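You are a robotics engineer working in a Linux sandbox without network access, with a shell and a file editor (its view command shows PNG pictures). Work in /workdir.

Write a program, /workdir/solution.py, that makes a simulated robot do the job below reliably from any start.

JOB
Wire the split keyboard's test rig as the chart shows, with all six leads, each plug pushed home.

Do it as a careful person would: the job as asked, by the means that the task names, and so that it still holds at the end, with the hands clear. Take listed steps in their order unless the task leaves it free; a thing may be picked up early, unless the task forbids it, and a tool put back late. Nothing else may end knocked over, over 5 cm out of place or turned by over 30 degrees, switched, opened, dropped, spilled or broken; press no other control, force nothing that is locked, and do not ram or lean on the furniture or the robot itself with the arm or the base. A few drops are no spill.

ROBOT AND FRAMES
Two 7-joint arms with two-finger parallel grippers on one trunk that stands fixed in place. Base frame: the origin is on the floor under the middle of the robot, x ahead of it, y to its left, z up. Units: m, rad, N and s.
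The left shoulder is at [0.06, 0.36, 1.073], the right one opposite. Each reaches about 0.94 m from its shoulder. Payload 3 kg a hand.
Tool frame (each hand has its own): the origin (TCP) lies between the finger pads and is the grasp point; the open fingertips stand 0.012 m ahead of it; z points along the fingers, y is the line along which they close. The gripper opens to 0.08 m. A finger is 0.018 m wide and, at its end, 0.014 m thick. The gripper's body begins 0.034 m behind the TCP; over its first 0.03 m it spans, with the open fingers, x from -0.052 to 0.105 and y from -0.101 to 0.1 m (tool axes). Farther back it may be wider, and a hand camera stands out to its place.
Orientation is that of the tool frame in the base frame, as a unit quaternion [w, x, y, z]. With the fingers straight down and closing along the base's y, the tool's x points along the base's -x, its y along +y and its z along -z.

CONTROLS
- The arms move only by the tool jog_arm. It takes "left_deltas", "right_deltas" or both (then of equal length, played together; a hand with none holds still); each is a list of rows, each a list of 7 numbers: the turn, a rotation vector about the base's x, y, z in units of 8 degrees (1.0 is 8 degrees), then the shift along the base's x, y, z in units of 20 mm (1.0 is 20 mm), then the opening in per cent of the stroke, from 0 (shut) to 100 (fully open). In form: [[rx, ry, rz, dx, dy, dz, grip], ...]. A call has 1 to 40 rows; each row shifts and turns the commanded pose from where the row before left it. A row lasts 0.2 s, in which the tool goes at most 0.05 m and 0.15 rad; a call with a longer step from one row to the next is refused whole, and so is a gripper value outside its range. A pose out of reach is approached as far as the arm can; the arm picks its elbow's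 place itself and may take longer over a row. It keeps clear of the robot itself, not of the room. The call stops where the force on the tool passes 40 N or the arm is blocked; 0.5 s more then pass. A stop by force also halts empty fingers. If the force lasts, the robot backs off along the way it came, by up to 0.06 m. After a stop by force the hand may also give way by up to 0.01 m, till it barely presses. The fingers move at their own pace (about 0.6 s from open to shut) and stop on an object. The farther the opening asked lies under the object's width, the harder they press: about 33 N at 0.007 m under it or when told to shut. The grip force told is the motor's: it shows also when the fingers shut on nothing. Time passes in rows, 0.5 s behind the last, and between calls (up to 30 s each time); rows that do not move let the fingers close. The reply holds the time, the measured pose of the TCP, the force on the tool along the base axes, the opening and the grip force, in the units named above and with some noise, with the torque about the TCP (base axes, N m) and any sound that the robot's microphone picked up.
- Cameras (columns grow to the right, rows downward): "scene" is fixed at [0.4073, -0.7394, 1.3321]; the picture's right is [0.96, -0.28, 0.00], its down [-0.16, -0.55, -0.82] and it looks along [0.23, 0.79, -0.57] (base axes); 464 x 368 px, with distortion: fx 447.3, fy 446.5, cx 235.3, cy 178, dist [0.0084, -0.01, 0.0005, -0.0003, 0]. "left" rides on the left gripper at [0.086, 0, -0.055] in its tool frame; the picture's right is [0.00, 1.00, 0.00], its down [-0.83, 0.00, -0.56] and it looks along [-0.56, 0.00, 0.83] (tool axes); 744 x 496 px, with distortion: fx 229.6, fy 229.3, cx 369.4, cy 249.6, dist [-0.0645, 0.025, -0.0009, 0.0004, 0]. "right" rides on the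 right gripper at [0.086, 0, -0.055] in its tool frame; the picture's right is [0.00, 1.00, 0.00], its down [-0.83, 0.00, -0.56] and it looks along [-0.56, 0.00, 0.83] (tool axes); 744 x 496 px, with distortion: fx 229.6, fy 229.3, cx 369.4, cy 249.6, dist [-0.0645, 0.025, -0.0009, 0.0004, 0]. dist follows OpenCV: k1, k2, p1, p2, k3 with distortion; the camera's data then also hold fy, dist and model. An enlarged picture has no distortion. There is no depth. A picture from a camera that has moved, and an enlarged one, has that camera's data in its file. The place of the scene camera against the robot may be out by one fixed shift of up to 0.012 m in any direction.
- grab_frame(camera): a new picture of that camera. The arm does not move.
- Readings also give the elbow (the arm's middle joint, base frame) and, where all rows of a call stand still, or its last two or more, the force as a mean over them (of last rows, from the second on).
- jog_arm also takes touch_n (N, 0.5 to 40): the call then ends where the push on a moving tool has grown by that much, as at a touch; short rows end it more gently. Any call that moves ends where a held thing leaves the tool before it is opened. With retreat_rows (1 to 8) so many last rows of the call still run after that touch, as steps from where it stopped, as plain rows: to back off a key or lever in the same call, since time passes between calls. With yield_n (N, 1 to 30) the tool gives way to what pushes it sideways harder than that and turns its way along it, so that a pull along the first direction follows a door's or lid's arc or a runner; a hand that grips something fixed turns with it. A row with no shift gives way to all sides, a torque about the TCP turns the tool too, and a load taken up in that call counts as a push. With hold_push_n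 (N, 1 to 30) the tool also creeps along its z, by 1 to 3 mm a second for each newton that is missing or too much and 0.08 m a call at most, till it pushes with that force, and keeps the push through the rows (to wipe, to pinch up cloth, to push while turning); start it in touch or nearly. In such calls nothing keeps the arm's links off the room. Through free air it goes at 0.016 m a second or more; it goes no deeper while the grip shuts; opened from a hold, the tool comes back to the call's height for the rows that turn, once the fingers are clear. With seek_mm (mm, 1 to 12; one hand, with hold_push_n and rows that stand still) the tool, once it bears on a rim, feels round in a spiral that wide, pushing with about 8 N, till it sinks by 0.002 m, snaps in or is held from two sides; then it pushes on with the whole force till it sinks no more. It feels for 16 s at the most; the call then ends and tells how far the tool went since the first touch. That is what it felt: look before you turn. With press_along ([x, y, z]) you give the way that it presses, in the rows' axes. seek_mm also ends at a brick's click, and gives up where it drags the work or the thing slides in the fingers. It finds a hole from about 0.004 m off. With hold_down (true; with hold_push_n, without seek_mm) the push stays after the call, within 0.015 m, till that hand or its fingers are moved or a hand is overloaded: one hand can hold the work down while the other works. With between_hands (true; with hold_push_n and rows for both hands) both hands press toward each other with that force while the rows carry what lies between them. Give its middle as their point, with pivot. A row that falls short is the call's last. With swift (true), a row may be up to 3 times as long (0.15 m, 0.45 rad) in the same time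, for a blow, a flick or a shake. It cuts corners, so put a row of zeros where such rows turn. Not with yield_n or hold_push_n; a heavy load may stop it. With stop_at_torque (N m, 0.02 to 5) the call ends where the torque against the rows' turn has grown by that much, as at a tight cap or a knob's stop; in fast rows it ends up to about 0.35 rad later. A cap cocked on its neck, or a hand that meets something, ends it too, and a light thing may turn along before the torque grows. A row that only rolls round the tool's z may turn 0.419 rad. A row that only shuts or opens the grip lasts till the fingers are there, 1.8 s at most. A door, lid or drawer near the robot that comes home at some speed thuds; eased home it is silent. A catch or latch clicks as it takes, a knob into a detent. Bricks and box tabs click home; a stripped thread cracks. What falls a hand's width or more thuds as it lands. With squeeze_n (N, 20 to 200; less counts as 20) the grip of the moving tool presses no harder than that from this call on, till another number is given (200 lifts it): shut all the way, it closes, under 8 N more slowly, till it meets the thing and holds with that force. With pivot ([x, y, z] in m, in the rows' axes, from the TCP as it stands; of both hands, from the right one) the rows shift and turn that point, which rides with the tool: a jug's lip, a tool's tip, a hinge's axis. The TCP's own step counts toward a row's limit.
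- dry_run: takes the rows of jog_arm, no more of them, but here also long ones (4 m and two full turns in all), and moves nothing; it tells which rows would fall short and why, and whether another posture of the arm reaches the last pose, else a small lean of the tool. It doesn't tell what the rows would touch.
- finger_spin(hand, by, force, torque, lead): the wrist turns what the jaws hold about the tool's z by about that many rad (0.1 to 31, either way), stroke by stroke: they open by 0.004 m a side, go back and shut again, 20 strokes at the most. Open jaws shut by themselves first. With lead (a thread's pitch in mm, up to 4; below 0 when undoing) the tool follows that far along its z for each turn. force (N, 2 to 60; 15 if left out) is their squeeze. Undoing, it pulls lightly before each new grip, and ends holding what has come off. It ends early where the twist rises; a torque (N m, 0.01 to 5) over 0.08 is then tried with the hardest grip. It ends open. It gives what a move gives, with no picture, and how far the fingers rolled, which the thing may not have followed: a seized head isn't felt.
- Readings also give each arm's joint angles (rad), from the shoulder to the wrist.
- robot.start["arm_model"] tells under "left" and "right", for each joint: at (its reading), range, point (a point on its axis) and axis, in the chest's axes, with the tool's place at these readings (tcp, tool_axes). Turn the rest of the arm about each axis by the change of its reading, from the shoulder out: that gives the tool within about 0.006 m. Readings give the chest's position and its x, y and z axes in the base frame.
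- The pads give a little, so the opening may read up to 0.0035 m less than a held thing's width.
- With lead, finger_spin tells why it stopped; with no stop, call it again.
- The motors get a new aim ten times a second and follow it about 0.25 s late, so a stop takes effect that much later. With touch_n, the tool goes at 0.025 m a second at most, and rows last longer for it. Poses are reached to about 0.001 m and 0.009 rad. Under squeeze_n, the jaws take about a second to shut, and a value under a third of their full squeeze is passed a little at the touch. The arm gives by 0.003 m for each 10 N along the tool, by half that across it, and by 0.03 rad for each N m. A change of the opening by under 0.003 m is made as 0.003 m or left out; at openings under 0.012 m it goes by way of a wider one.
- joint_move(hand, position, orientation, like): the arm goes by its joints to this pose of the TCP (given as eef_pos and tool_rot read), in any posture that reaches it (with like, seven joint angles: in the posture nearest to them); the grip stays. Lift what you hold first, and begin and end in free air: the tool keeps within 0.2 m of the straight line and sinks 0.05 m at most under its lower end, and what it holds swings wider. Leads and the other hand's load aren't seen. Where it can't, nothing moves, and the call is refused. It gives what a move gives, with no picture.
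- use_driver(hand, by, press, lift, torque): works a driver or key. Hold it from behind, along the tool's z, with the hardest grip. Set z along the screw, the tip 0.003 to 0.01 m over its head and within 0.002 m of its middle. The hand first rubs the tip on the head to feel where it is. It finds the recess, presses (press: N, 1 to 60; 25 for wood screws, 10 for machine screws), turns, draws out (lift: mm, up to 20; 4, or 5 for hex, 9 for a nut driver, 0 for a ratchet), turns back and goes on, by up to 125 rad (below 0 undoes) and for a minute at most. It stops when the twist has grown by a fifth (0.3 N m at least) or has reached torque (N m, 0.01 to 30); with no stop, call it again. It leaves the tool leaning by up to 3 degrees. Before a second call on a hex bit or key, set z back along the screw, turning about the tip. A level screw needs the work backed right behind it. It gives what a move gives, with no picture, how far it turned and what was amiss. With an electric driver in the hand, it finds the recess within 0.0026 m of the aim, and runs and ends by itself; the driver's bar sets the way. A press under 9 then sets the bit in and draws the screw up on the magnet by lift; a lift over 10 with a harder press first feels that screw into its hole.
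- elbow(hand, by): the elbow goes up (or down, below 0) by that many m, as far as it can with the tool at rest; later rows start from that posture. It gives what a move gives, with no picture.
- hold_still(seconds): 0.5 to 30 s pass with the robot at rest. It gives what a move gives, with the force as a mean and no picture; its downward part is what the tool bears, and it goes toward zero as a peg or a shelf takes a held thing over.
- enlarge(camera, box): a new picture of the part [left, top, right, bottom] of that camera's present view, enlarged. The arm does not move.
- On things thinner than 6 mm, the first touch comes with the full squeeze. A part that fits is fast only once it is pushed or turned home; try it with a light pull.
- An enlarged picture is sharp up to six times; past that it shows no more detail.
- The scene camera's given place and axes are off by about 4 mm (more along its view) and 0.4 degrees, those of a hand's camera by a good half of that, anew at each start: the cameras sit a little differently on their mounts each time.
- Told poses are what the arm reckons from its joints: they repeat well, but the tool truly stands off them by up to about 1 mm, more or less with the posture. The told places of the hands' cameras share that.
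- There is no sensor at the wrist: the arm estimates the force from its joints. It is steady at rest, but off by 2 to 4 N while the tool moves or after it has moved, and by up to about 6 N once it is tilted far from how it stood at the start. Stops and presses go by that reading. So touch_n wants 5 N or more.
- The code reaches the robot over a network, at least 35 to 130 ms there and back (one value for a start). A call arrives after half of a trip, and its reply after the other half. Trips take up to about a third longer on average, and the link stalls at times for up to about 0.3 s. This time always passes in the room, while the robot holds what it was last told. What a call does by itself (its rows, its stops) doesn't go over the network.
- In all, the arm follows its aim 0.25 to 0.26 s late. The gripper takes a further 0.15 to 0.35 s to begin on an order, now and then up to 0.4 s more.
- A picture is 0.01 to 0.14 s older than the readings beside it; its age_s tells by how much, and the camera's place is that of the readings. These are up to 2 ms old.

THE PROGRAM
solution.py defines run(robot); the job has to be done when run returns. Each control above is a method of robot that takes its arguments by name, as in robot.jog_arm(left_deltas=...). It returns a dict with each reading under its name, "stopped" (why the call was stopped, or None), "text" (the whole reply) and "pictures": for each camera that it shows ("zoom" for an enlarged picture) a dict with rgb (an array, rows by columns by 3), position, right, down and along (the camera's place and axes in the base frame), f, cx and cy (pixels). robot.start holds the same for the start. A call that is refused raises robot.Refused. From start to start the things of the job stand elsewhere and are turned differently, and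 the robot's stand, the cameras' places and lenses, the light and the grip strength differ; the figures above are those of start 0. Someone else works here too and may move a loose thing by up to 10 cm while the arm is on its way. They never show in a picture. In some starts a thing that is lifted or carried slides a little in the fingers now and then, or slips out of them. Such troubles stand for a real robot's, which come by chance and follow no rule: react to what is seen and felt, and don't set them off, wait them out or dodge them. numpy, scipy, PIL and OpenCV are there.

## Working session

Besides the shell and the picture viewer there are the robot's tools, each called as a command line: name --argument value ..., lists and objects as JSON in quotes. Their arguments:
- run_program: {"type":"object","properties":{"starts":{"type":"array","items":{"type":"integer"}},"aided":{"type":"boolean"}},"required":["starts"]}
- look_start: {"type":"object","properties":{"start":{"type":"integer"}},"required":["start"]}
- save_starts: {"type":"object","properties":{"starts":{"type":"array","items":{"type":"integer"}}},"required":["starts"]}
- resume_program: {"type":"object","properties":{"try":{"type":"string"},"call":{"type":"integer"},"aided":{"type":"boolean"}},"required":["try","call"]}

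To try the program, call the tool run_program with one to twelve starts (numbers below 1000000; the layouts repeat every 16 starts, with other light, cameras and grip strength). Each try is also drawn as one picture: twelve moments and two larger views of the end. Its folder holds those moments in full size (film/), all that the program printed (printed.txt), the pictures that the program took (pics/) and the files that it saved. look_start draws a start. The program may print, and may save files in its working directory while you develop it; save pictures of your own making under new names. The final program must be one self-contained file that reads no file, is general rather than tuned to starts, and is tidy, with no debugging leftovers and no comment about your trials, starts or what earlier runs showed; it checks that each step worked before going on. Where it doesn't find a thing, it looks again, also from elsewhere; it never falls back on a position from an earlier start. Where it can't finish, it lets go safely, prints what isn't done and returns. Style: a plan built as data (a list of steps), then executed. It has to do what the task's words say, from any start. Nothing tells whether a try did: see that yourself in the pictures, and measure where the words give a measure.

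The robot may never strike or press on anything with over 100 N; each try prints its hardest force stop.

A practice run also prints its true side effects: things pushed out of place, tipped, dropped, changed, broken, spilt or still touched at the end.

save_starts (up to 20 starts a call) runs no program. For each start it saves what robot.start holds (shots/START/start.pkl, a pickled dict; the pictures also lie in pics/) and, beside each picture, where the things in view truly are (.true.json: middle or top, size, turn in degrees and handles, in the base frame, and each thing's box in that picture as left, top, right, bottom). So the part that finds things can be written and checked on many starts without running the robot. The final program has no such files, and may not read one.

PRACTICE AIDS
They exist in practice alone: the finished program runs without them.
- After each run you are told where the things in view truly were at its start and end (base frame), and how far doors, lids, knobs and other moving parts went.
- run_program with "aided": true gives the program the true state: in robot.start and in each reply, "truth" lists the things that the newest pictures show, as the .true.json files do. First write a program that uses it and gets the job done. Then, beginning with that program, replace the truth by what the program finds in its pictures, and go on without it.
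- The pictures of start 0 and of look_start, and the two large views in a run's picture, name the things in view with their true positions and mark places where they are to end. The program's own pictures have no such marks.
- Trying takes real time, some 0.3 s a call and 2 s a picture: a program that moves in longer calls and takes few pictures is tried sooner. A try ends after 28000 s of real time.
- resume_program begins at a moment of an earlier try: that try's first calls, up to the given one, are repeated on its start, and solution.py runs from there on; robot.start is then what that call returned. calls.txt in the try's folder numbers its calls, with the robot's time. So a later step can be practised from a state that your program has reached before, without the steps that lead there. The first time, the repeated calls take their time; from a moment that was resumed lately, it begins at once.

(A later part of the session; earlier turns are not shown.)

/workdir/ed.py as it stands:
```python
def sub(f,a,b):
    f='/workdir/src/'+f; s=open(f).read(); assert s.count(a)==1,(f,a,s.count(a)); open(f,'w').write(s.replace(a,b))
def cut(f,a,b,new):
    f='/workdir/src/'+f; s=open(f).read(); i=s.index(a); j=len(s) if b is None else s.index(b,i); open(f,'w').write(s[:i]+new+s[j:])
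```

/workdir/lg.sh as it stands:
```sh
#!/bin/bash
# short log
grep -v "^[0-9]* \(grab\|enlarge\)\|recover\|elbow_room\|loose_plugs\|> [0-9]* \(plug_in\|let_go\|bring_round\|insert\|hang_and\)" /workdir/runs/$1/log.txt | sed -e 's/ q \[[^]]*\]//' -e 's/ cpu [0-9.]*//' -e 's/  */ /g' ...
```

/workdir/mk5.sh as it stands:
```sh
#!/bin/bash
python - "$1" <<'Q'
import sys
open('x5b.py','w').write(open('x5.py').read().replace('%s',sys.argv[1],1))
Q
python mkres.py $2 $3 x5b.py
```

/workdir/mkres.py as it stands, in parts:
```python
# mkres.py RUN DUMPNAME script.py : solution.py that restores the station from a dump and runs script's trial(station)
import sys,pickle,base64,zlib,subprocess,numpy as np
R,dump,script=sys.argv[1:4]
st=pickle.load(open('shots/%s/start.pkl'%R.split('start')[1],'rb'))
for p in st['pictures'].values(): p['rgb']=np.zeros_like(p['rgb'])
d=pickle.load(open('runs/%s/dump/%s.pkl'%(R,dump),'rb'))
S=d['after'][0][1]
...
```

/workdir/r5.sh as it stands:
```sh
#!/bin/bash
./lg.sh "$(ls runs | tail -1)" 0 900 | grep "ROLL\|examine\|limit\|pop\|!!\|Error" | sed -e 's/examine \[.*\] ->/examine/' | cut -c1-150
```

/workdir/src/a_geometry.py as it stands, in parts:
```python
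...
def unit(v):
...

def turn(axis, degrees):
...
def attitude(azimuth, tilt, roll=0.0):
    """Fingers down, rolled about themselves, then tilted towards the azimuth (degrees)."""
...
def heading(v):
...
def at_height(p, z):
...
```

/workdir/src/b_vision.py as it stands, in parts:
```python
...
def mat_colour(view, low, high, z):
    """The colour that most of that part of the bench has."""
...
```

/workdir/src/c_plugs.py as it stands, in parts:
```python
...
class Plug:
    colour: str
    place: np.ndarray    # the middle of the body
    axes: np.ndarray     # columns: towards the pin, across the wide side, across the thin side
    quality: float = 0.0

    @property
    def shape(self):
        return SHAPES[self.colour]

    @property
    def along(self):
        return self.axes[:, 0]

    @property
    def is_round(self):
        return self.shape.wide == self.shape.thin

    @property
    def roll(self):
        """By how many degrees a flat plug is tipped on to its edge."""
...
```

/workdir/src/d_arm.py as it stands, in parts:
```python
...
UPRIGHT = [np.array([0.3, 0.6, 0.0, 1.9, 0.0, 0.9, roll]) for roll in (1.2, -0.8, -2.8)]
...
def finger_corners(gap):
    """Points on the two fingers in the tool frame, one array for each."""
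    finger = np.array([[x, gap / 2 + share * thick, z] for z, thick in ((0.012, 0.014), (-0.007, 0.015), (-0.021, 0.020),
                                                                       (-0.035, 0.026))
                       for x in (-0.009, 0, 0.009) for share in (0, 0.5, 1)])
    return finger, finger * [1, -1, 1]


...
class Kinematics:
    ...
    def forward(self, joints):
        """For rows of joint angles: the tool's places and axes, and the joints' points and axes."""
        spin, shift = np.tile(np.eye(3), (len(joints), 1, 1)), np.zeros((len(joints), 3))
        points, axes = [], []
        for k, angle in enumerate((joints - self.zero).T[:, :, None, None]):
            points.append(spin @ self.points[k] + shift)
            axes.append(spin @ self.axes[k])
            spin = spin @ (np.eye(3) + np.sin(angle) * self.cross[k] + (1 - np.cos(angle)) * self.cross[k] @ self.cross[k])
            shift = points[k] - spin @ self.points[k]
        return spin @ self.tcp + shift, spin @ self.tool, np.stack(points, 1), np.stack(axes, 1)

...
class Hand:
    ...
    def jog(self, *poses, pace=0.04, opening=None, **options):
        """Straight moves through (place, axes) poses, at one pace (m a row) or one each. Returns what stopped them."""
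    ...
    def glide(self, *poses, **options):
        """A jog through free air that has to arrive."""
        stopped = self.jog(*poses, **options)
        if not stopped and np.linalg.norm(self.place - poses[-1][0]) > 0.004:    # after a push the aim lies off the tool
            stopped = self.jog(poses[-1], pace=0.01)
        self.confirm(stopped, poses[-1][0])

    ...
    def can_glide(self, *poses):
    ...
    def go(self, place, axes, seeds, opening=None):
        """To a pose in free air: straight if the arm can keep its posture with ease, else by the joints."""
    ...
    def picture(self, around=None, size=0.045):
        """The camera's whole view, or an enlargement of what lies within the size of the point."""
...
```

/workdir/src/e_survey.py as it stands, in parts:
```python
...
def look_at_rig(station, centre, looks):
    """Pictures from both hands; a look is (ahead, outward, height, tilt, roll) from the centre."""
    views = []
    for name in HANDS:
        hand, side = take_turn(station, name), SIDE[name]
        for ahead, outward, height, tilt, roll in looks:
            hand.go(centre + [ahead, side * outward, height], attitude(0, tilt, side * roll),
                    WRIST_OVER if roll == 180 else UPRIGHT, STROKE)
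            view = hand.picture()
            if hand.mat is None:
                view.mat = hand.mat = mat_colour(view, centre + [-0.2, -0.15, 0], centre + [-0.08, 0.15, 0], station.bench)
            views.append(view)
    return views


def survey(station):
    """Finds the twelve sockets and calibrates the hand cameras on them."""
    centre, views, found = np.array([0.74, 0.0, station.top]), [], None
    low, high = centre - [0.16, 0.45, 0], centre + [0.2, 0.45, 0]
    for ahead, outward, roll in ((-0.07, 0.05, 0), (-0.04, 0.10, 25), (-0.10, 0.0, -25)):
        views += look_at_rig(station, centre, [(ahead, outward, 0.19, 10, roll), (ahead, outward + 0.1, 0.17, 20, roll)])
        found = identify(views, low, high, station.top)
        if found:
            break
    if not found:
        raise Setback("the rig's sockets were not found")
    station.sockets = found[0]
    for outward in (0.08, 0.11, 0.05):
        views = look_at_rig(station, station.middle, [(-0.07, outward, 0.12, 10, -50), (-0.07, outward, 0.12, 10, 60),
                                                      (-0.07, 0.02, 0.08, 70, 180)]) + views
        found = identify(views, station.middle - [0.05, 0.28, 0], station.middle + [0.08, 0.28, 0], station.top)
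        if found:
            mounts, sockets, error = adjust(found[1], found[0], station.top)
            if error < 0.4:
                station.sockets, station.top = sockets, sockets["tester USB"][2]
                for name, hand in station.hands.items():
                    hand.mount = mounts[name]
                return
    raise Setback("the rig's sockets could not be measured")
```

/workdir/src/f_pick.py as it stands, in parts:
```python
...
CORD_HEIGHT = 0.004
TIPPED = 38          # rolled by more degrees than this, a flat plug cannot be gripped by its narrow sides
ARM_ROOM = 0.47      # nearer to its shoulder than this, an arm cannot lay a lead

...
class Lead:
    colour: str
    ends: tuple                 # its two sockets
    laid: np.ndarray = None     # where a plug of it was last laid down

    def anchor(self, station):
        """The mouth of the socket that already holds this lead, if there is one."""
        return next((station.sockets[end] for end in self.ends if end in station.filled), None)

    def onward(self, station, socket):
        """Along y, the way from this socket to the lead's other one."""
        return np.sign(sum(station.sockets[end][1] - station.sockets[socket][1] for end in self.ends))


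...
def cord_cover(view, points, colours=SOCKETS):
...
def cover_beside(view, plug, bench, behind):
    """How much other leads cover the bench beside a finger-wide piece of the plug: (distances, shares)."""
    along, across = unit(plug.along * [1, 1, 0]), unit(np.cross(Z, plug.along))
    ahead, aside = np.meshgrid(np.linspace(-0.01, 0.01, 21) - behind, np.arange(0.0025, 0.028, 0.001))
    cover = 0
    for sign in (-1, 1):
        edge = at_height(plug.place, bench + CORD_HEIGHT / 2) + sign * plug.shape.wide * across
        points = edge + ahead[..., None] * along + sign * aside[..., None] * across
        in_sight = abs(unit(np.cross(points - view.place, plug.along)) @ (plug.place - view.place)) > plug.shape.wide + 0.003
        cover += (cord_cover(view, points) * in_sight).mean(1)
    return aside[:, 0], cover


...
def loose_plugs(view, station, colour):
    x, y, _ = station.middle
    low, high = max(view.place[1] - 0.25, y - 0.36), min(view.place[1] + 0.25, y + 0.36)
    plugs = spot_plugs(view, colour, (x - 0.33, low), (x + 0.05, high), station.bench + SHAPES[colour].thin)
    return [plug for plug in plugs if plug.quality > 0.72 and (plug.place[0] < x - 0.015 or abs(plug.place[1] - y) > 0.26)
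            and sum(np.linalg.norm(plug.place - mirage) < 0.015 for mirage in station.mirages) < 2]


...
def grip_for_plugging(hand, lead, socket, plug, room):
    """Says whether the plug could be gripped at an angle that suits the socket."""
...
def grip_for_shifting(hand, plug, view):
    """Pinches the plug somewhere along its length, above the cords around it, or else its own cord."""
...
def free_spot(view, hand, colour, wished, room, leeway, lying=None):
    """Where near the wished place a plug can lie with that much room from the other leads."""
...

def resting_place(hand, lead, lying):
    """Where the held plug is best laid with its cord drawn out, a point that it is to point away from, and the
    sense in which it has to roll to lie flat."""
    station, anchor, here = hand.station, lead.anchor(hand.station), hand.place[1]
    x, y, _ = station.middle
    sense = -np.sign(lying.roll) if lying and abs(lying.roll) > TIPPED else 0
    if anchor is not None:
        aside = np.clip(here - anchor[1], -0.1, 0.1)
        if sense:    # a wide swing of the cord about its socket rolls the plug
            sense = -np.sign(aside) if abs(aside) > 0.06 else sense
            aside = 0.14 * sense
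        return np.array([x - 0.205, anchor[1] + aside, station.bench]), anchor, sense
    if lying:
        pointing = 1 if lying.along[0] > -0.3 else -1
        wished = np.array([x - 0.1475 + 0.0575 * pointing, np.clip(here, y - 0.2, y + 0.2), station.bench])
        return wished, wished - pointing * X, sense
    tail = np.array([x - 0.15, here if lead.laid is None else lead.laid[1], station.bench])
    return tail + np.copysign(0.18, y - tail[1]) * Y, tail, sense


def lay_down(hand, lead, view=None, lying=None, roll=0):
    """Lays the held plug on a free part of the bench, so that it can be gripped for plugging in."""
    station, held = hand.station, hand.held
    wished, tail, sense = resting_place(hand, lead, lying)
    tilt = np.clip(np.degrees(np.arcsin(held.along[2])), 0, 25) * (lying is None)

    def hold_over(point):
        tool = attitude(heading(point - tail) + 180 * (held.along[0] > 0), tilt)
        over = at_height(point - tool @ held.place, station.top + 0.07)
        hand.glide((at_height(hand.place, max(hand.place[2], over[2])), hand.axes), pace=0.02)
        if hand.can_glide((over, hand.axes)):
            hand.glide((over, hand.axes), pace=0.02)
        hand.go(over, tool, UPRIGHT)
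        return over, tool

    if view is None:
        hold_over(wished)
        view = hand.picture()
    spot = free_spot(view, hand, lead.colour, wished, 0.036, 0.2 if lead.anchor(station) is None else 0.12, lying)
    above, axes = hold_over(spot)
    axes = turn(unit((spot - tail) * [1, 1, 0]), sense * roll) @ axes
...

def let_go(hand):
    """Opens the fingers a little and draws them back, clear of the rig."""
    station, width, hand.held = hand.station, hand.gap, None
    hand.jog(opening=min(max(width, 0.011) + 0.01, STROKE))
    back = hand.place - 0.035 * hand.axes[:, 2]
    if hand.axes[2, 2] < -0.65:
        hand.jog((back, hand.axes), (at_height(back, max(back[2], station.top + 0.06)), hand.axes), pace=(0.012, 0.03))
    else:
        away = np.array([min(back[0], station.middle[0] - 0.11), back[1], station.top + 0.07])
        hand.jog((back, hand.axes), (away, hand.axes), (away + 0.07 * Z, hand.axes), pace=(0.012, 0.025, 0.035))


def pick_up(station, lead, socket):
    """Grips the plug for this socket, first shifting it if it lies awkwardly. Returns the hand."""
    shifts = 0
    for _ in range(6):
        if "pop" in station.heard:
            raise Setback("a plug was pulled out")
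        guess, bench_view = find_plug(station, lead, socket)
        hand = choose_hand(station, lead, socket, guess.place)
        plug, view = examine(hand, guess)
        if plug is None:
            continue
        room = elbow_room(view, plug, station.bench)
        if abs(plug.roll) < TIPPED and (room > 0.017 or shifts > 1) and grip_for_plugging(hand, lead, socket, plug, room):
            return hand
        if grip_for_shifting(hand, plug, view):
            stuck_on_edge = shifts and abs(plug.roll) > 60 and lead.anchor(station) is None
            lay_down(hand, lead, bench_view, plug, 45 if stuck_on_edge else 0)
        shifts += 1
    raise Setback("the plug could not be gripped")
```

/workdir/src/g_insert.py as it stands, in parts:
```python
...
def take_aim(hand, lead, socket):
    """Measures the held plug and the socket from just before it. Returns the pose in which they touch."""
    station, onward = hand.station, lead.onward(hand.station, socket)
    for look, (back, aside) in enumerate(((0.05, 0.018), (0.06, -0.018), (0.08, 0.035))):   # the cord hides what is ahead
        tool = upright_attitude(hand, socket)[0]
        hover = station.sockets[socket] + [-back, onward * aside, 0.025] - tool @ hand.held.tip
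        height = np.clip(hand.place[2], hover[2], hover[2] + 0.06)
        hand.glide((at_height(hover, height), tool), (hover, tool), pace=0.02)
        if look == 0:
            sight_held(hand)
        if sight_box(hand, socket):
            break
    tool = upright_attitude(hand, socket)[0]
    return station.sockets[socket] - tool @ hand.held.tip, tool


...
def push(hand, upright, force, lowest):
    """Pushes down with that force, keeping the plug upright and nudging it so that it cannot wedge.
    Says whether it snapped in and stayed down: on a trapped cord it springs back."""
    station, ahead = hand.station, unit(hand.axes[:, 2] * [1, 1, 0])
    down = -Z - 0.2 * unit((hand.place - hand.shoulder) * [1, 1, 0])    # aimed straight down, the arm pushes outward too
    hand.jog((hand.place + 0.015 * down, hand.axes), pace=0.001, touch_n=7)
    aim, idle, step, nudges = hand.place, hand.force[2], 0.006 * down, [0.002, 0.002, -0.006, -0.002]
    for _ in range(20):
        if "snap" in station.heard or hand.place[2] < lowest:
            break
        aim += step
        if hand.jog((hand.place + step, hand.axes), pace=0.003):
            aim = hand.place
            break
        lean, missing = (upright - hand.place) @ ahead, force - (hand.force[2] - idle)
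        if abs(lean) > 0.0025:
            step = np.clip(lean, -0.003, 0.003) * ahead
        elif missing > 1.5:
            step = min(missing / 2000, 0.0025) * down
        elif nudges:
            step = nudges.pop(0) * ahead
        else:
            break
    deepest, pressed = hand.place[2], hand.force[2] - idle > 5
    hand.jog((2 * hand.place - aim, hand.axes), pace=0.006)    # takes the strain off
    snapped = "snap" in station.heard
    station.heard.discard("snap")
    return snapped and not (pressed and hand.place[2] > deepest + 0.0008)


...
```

```bash
cd /workdir && ./r5.sh; ./mk5.sh "[('swing',(35,0.295,0)),('swing',(-35,0.295,0)),('swing',(0,0.235,0))]" 027_start75 221_find_plug
```

```text
 > 10 examine [<white [ 0.4577 -0.0821 0.7478] az-166 p-0.1 r91 q0.82> .]
 !! ROLL -88.72460668650712 next swing (-35, 0.295, 0)
 > 31 examine [<white [0.4607 0.1032 0.747 ] az152 p-0.3 r-91 q0.85> .]
 !! ROLL 89.1039182752353 next swing (35, 0.295, 0)
 > 52 examine [<white [ 0.4597 -0.2181 0.7482] az-134 p1.5 r-88 q0.84> .]
 !! ROLL -88.08670820874312 next swing (0, 0.235, 0)
 > 72 examine [<white [ 0.4481 -0.0458 0.7446] az-152 p0.5 r-4 q0.82> .]
 !! ROLL -4.27992589383287 next end 0
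1610 lines
```

resume_program --try "027_start75" --call 216

```text
start 75: the program ran to its end; ended at 527 s after 70 calls; force stops 0; side effects: none; picture: runs/031_start75/film.png
truly, at the start (base frame, m): yellow scan lead middle [0.513, 0.236, 0.743]; yellow plug middle [0.624, 0.224, 0.745], turned -124.0 degrees; yellow plug middle [0.6, 0.189, 0.745], turned -124.0 degrees; red power lead middle [0.464, 0.059, 0.743]; red plug middle [0.568, 0.086, 0.746], turned -87.0 degrees; red plug middle [0.57, 0.044, 0.746], turned -87.0 degrees; blue link lead middle [0.475, -0.003, 0.743]; blue plug middle [0.583, 0.01, 0.745], turned -94.0 degrees; blue plug middle [0.58, -0.031, 0.745], turned -94.0 degrees; white usb lead middle [0.521, -0.102, 0.742]; white plug middle [0.623, -0.073, 0.744], turned -86.0 degrees; white plug middle [0.626, -0.115, 0.744], turned -86.0 degrees; red power lead middle [0.49, -0.245, 0.743]; red plug middle [0.586, -0.198, 0.746], turned -75.0 degrees; red plug middle [0.596, -0.238, 0.746], turned -75.0 degrees; yellow scan lead middle [0.511, -0.351, 0.743]
truly, at the end (base frame, m): yellow scan lead middle [0.513, 0.236, 0.743]; yellow plug middle [0.624, 0.224, 0.745], turned -124.0 degrees; yellow plug middle [0.6, 0.189, 0.745], turned -124.0 degrees; red power lead middle [0.753, 0.061, 0.814]; red plug middle [0.695, 0.166, 0.793], turned -145.0 degrees; red plug middle [0.733, -0.036, 0.793], turned 81.0 degrees; blue link lead middle [0.475, -0.003, 0.743]; blue plug middle [0.583, 0.011, 0.745], turned -94.0 degrees; blue plug middle [0.58, -0.032, 0.746], turned -94.0 degrees; white usb lead middle [0.605, -0.044, 0.769]; white plug middle [0.69, -0.06, 0.794], turned 90.0 degrees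; white plug middle [0.447, -0.043, 0.745], turned -64.0 degrees; red power lead middle [0.729, -0.188, 0.82]; red plug middle [0.692, -0.277, 0.794], turned -154.0 degrees; red plug middle [0.733, -0.084, 0.793], turned 102.0 degrees; yellow scan lead middle [0.511, -0.351, 0.743]
```

```bash
cd /workdir && ./r5.sh
```

```text
 > 10 examine [<white [ 0.4577 -0.0821 0.7482] az-166 p0.2 r92 q0.81> .]
 !! ROLL -88.4154049222527 next swing (35, 0.295, 0)
 > 29 examine [<white [ 0.4603 -0.2188 0.7477] az-134 p1.1 r91 q0.79> .]
 !! ROLL -89.04360821200065 next swing (-35, 0.295, 0)
 > 50 examine [<white [0.4499 0.1094 0.7467] az146 p-0.4 r-92 q0.85> .]
 !! ROLL 88.38048344478206 next swing (0, 0.235, 0)
 > 70 examine [<white [ 0.4474 -0.0429 0.745 ] az-154 p0.4 r-3 q0.81> .]
 !! ROLL -2.536432122983476 next end 0
```

```bash
cd /workdir && cat >> x5.py <<'P'
        if kind == 'taut':
            az, d, far, high = amount
            anchor = lead.anchor(station); out = turn(Z, az) @ -X
            spot = at_height(anchor + d * out, station.bench); held = hand.held
            tool = attitude(heading(out) + 180 * (held.along[0] > 0), 0)
            over = at_height(spot - tool @ held.place, station.top + 0.07)
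            hand.glide((at_height(p, over[2]), A), pace=0.02)
            hand.go(over, tool, UPRIGHT)
            if far: hand.glide((at_height(over + (far - d) * out, station.bench + high), tool), (over, tool), pace=0.015)
            q = at_height(over, station.bench + 0.018)
            hand.glide((q + 0.025 * Z, tool), pace=0.02); hand.jog((q, tool), pace=0.003, touch_n=7)
            let_go(hand); lead.laid = spot
P
./mk5.sh "[('taut',(0,0.235,0.235,0.27)),('taut',(0,0.235,0.31,0.11))]" 027_start75 221_find_plug
```

```text
1622 lines
```

resume_program --try "027_start75" --call 216

```text
start 75: the program ran to its end; ended at 494 s after 52 calls; force stops 0; side effects: none; picture: runs/032_start75/film.png
truly, at the start (base frame, m): yellow scan lead middle [0.513, 0.236, 0.743]; yellow plug middle [0.624, 0.224, 0.745], turned -124.0 degrees; yellow plug middle [0.6, 0.189, 0.745], turned -124.0 degrees; red power lead middle [0.464, 0.059, 0.743]; red plug middle [0.568, 0.086, 0.746], turned -87.0 degrees; red plug middle [0.57, 0.044, 0.746], turned -87.0 degrees; blue link lead middle [0.475, -0.003, 0.743]; blue plug middle [0.583, 0.01, 0.745], turned -94.0 degrees; blue plug middle [0.58, -0.031, 0.745], turned -94.0 degrees; white usb lead middle [0.521, -0.102, 0.742]; white plug middle [0.623, -0.073, 0.744], turned -86.0 degrees; white plug middle [0.626, -0.115, 0.744], turned -86.0 degrees; red power lead middle [0.49, -0.245, 0.743]; red plug middle [0.586, -0.198, 0.746], turned -75.0 degrees; red plug middle [0.596, -0.238, 0.746], turned -75.0 degrees; yellow scan lead middle [0.511, -0.351, 0.743]
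truly, at the end (base frame, m): yellow scan lead middle [0.513, 0.236, 0.743]; yellow plug middle [0.624, 0.224, 0.745], turned -124.0 degrees; yellow plug middle [0.6, 0.189, 0.745], turned -124.0 degrees; red power lead middle [0.753, 0.061, 0.814]; red plug middle [0.695, 0.166, 0.793], turned -145.0 degrees; red plug middle [0.733, -0.036, 0.793], turned 81.0 degrees; blue link lead middle [0.475, -0.003, 0.743]; blue plug middle [0.583, 0.01, 0.745], turned -94.0 degrees; blue plug middle [0.58, -0.031, 0.745], turned -94.0 degrees; white usb lead middle [0.606, -0.042, 0.769]; white plug middle [0.69, -0.06, 0.794], turned 90.0 degrees; white plug middle [0.442, -0.044, 0.744], turned -66.0 degrees; red power lead middle [0.729, -0.188, 0.82]; red plug middle [0.692, -0.277, 0.794], turned -154.0 degrees; red plug middle [0.733, -0.084, 0.793], turned 102.0 degrees; yellow scan lead middle [0.511, -0.351, 0.743]
```

```bash
cd /workdir && ./r5.sh
```

```text
 > 10 examine [<white [ 0.4577 -0.0821 0.7478] az-166 p-0.1 r91 q0.82> .]
 !! ROLL -88.72460668650712 next taut (0, 0.235, 0.235, 0.27)
 > 31 examine [<white [ 0.4432 -0.0582 0.7509] az-171 p15.6 r88 q0.81> .]
 !! ROLL 87.51531610301409 next taut (0, 0.235, 0.31, 0.11)
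 > 52 examine [<white [ 0.4413 -0.0444 0.7442] az-156 p0.9 r-4 q0.81> .]
 !! ROLL -3.769435497628266 next end 0
```

```bash
cd /workdir && ./mk5.sh "[('taut',(0,0.235,0.30,0.08)),('taut',(0,0.235,0.30,0.08)),('swing',(35,0.28,0)),('taut',(0,0.235,0,0))]" 024_start62 205_find_plug; grep -n "== 201" runs/024_start62/log.txt
```

```text
1622 lines
264:== 201 plug_in [. white left USB]
```

resume_program --try "024_start62" --call 201

```text
start 62: the program ran to its end; ended at 429 s after 32 calls; force stops 0; side effects: none; picture: runs/033_start62/film.png
truly, at the start (base frame, m): yellow scan lead middle [0.62, 0.219, 0.743]; yellow plug middle [0.729, 0.242, 0.745], turned -98.0 degrees; yellow plug middle [0.723, 0.2, 0.745], turned -98.0 degrees; red power lead middle [0.602, 0.086, 0.743]; red plug middle [0.708, 0.098, 0.746], turned -95.0 degrees; red plug middle [0.704, 0.057, 0.746], turned -95.0 degrees; blue link lead middle [0.612, 0.008, 0.743]; blue plug middle [0.72, 0.021, 0.745], turned -94.0 degrees; blue plug middle [0.717, -0.021, 0.745], turned -94.0 degrees; white usb lead middle [0.616, -0.148, 0.742]; white plug middle [0.711, -0.1, 0.744], turned -74.0 degrees; white plug middle [0.722, -0.14, 0.744], turned -74.0 degrees; red power lead middle [0.62, -0.241, 0.743]; red plug middle [0.718, -0.2, 0.746], turned -79.0 degrees; red plug middle [0.726, -0.241, 0.746], turned -79.0 degrees; yellow scan lead middle [0.545, -0.272, 0.744]
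truly, at the end (base frame, m): yellow scan lead middle [0.62, 0.219, 0.743]; yellow plug middle [0.729, 0.242, 0.745], turned -98.0 degrees; yellow plug middle [0.723, 0.2, 0.745], turned -98.0 degrees; red power lead middle [0.858, 0.064, 0.818]; red plug middle [0.833, -0.036, 0.793], turned 85.0 degrees; red plug middle [0.789, 0.163, 0.793], turned -41.0 degrees; blue link lead middle [0.612, 0.008, 0.743]; blue plug middle [0.72, 0.021, 0.745], turned -94.0 degrees; blue plug middle [0.717, -0.021, 0.745], turned -94.0 degrees; white usb lead middle [0.704, -0.052, 0.77]; white plug middle [0.791, -0.06, 0.794], turned 91.0 degrees; white plug middle [0.552, -0.047, 0.744], turned -54.0 degrees; red power lead middle [0.82, -0.184, 0.818]; red plug middle [0.791, -0.277, 0.793], turned -107.0 degrees; red plug middle [0.833, -0.084, 0.793], turned 80.0 degrees; yellow scan lead middle [0.545, -0.272, 0.743]
```

```bash
cd /workdir && ./r5.sh; ./mk5.sh "[('taut',(0,0.235,0.30,0.08)),('taut',(0,0.235,0.30,0.08)),('swing',(35,0.28,0)),('taut',(0,0.235,0,0))]" 024_start65 219_find_plug
```

```text
 > 11 examine [<white [ 0.6539 -0.0959 0.7483] az-164 p11.4 r92 q0.82> .]
 !! ROLL -87.65501627304445 next taut (0, 0.235, 0.3, 0.08)
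 > 32 examine [<white [ 0.5512 -0.0467 0.744 ] az-144 p0.3 r-3 q0.84> .]
 !! ROLL -3.301259218039643 next taut (0, 0.235, 0.3, 0.08)
1622 lines
```

resume_program --try "024_start65" --call 215

```text
start 65: the program ran to its end; ended at 457 s after 32 calls; force stops 1, the hardest at 40 N; side effects: none; picture: runs/034_start65/film.png
truly, at the start (base frame, m): yellow scan lead middle [0.616, 0.353, 0.743]; yellow plug middle [0.718, 0.391, 0.745], turned -81.0 degrees; yellow plug middle [0.724, 0.349, 0.745], turned -81.0 degrees; red power lead middle [0.62, 0.246, 0.744]; red plug middle [0.725, 0.272, 0.746], turned -83.0 degrees; red plug middle [0.725, 0.233, 0.746], turned -93.0 degrees; blue link lead middle [0.614, 0.191, 0.744]; blue plug middle [0.717, 0.157, 0.745], turned -116.0 degrees; blue plug middle [0.697, 0.122, 0.745], turned -124.0 degrees; white usb lead middle [0.567, 0.025, 0.742]; white plug middle [0.663, 0.071, 0.744], turned -75.0 degrees; white plug middle [0.674, 0.031, 0.744], turned -75.0 degrees; red power lead middle [0.571, -0.04, 0.743]; red plug middle [0.677, -0.025, 0.746], turned -94.0 degrees; red plug middle [0.674, -0.067, 0.746], turned -94.0 degrees; yellow scan lead middle [0.618, -0.124, 0.743]
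truly, at the end (base frame, m): yellow scan lead middle [0.616, 0.353, 0.743]; yellow plug middle [0.718, 0.391, 0.745], turned -81.0 degrees; yellow plug middle [0.724, 0.349, 0.745], turned -81.0 degrees; red power lead middle [0.856, 0.218, 0.812]; red plug middle [0.833, 0.114, 0.793], turned 102.0 degrees; red plug middle [0.79, 0.312, 0.793], turned -15.0 degrees; blue link lead middle [0.581, 0.194, 0.743]; blue plug middle [0.682, 0.168, 0.746], turned -113.0 degrees; blue plug middle [0.675, 0.136, 0.746], turned -120.0 degrees; white usb lead middle [0.712, 0.102, 0.768]; white plug middle [0.791, 0.09, 0.793], turned 91.0 degrees; white plug middle [0.55, 0.101, 0.744], turned -63.0 degrees; red power lead middle [0.859, -0.036, 0.815]; red plug middle [0.791, -0.135, 0.793], turned -170.0 degrees; red plug middle [0.833, 0.066, 0.793], turned 101.0 degrees; yellow scan lead middle [0.618, -0.124, 0.743]
```

```bash
cd /workdir && ./r5.sh
```

```text
 > 11 examine [<white [0.5636 0.0681 0.746 ] az-166 p-0.1 r91 q0.84> .]
 !! ROLL -88.52773419895114 next taut (0, 0.235, 0.3, 0.08)
 > 32 examine [<white [0.5498 0.1 0.7441] az-152 p-1.1 r-3 q0.82> .]
 !! ROLL -3.059798383595749 next taut (0, 0.235, 0.3, 0.08)
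```

```bash
cd /workdir && python - <<'P'
from ed import *
sub('f_pick.py','''    laid: np.ndarray = None     # where a plug of it was last laid down
''','''    laid: np.ndarray = None     # where a plug of it was last laid down
    tippings: int = 0           # how often a plug of it was found on its edge
''')
cut('f_pick.py','def resting_place','def let_go','''def resting_place(hand, lead, lying):
    """Where the held plug is best laid with its cord drawn out, and a point that it is to point away from.
    The cord's twist decides how a flat plug comes to rest, so one that stays on its edge goes elsewhere each time."""
    station, anchor, here = hand.station, lead.anchor(hand.station), hand.place[1]
    x, y, _ = station.middle
    tipped = lying and lying.is_tipped
    if anchor is not None:
        aside = (0.14, 0, -0.14, 0)[lead.tippings % 4] if tipped else np.clip(here - anchor[1], -0.1, 0.1)
        return np.array([x - (0.22 if tipped else 0.205), anchor[1] + aside, station.bench]), anchor
    if lying and not (tipped and lead.tippings % 2 == 0):
        pointing = 1 if lying.along[0] > -0.3 else -1
        wished = np.array([x - 0.1475 + 0.0575 * pointing, np.clip(here, y - 0.2, y + 0.2), station.bench])
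        return wished, wished - pointing * X
    tail = np.array([x - 0.15, here if lead.laid is None else lead.laid[1], station.bench])
    return tail + np.copysign(0.18, y - tail[1]) * Y, tail


def lay_down(hand, lead, view=None, lying=None):
    """Lays the held plug on a free part of the bench, so that it can be gripped for plugging in."""
    station, held, anchored = hand.station, hand.held, lead.anchor(hand.station) is not None
    wished, tail = resting_place(hand, lead, lying)
    tilt = np.clip(np.degrees(np.arcsin(held.along[2])), 0, 25) * (lying is None)

    def hold_over(point):
        tool = attitude(heading(point - tail) + 180 * (held.along[0] > 0), tilt)
        over = at_height(point - tool @ held.place, station.top + 0.07)
        hand.glide((at_height(hand.place, max(hand.place[2], over[2])), hand.axes), pace=0.02)
        if hand.can_glide((over, hand.axes)):
            hand.glide((over, hand.axes), pace=0.02)
        hand.go(over, tool, UPRIGHT)
        return over, tool

    if view is None:
        hold_over(wished)
        view = hand.picture()
    spot = free_spot(view, hand, lead.colour, wished, 0.036, 0.12 if anchored else 0.2, lying)
    above, axes = hold_over(spot)
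    outward = (spot - tail) * [1, 1, 0]
    if anchored and lying and lying.is_tipped:    # draws the curl out of the cord
        hand.jog((above + TAUT * unit(outward) - outward - 0.03 * Z, axes), pace=0.005, touch_n=7)
    place = at_height(above, station.bench + 0.018)
    hand.glide((above, axes), (place + 0.025 * Z, axes), pace=0.02)
    hand.jog((place, axes), pace=0.003, touch_n=7)
    if lying or anchored or lead.laid is None:    # else its mate lies better, and comes next
        lead.laid = spot
    let_go(hand)


''')
sub('f_pick.py','''        if abs(plug.roll) < TIPPED and (room > 0.017 or shifts > 1) and grip_for_plugging(hand, lead, socket, plug, room):
            return hand
        if grip_for_shifting(hand, plug, view):
            stuck_on_edge = shifts and abs(plug.roll) > 60 and lead.anchor(station) is None
            lay_down(hand, lead, bench_view, plug, 45 if stuck_on_edge else 0)
''','''        if plug.is_tipped:
            lead.tippings += 1
        elif (room > 0.017 or shifts > 1) and grip_for_plugging(hand, lead, socket, plug, room):
            return hand
        if grip_for_shifting(hand, plug, view):
            lay_down(hand, lead, bench_view, plug)
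''')
sub('f_pick.py','''TIPPED = 38          # rolled by more degrees than this, a flat plug cannot be gripped by its narrow sides
''','''TAUT = 0.30          # this far from its lead's socket, a plug draws the cord nearly straight
''')
sub('c_plugs.py','''    @property
    def tip(self):''','''    @property
    def is_tipped(self):
        """Whether it is rolled too far to be gripped by its narrow sides."""
        return abs(self.roll) > 38

    @property
    def tip(self):''')
P
grep -n "TIPPED\|sense" src/*.py; awk 'length>120{print FILENAME": "FNR": "length}' src/*.py
```

```text
src/d_arm.py: 35: 121
src/d_arm.py: 65: 123
src/d_arm.py: 178: 121
src/e_survey.py: 30: 123
src/e_survey.py: 40: 121
src/f_pick.py: 82: 125
src/f_pick.py: 105: 122
src/g_insert.py: 99: 122
src/g_insert.py: 126: 121
```

```bash
cd /workdir && python - <<'P'
from ed import *
sub('d_arm.py','''    finger = np.array([[x, gap / 2 + share * thick, z] for z, thick in ((0.012, 0.014), (-0.007, 0.015), (-0.021, 0.020),
                                                                       (-0.035, 0.026))
                       for x in (-0.009, 0, 0.009) for share in (0, 0.5, 1)])''','''    profile = (0.012, 0.014), (-0.007, 0.015), (-0.021, 0.020), (-0.035, 0.026)
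    finger = np.array([[x, gap / 2 + share * thick, z]
                       for z, thick in profile for x in (-0.009, 0, 0.009) for share in (0, 0.5, 1)])''')
sub('d_arm.py','''            spin = spin @ (np.eye(3) + np.sin(angle) * self.cross[k] + (1 - np.cos(angle)) * self.cross[k] @ self.cross[k])''','''            cross = self.cross[k]
            spin = spin @ (np.eye(3) + np.sin(angle) * cross + (1 - np.cos(angle)) * cross @ cross)''')
sub('d_arm.py','''        if not stopped and np.linalg.norm(self.place - poses[-1][0]) > 0.004:    # after a push the aim lies off the tool
''','''        if not stopped and np.linalg.norm(self.place - poses[-1][0]) > 0.004:    # a push leaves the aim off the tool
''')
sub('e_survey.py','''                view.mat = hand.mat = mat_colour(view, centre + [-0.2, -0.15, 0], centre + [-0.08, 0.15, 0], station.bench)
''','''                hand.mat = mat_colour(view, centre + [-0.2, -0.15, 0], centre + [-0.08, 0.15, 0], station.bench)
                view.mat = hand.mat
''')
sub('e_survey.py','''        views += look_at_rig(station, centre, [(ahead, outward, 0.19, 10, roll), (ahead, outward + 0.1, 0.17, 20, roll)])
''','''        views += look_at_rig(station, centre, [(ahead, outward, 0.19, 10, roll),
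                                               (ahead, outward + 0.1, 0.17, 20, roll)])
''')
sub('f_pick.py','''        in_sight = abs(unit(np.cross(points - view.place, plug.along)) @ (plug.place - view.place)) > plug.shape.wide + 0.003
        cover += (cord_cover(view, points) * in_sight).mean(1)
''','''        passing = abs(unit(np.cross(points - view.place, plug.along)) @ (plug.place - view.place))
        cover += (cord_cover(view, points) * (passing > plug.shape.wide + 0.003)).mean(1)    # seen past the plug
''')
sub('f_pick.py','''    return [plug for plug in plugs if plug.quality > 0.72 and (plug.place[0] < x - 0.015 or abs(plug.place[1] - y) > 0.26)
''','''    return [plug for plug in plugs
            if plug.quality > 0.72 and (plug.place[0] < x - 0.015 or abs(plug.place[1] - y) > 0.26)
''')
sub('g_insert.py','''    for look, (back, aside) in enumerate(((0.05, 0.018), (0.06, -0.018), (0.08, 0.035))):   # the cord hides what is ahead
''','''    for look, (back, aside) in enumerate(((0.05, 0.018), (0.06, -0.018), (0.08, 0.035))):    # to see past the cord
''')
sub('g_insert.py','''    down = -Z - 0.2 * unit((hand.place - hand.shoulder) * [1, 1, 0])    # aimed straight down, the arm pushes outward too
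''','''    down = -Z - 0.2 * unit((hand.place - hand.shoulder) * [1, 1, 0])    # aimed plumb, the arm pushes outward too
''')
P
awk 'length>120{print FILENAME": "FNR": "length}' src/*.py; ./build.sh && python undef.py; ./build.sh dev
```

```text
1486 lines
unused: ['run']
1574 lines
```

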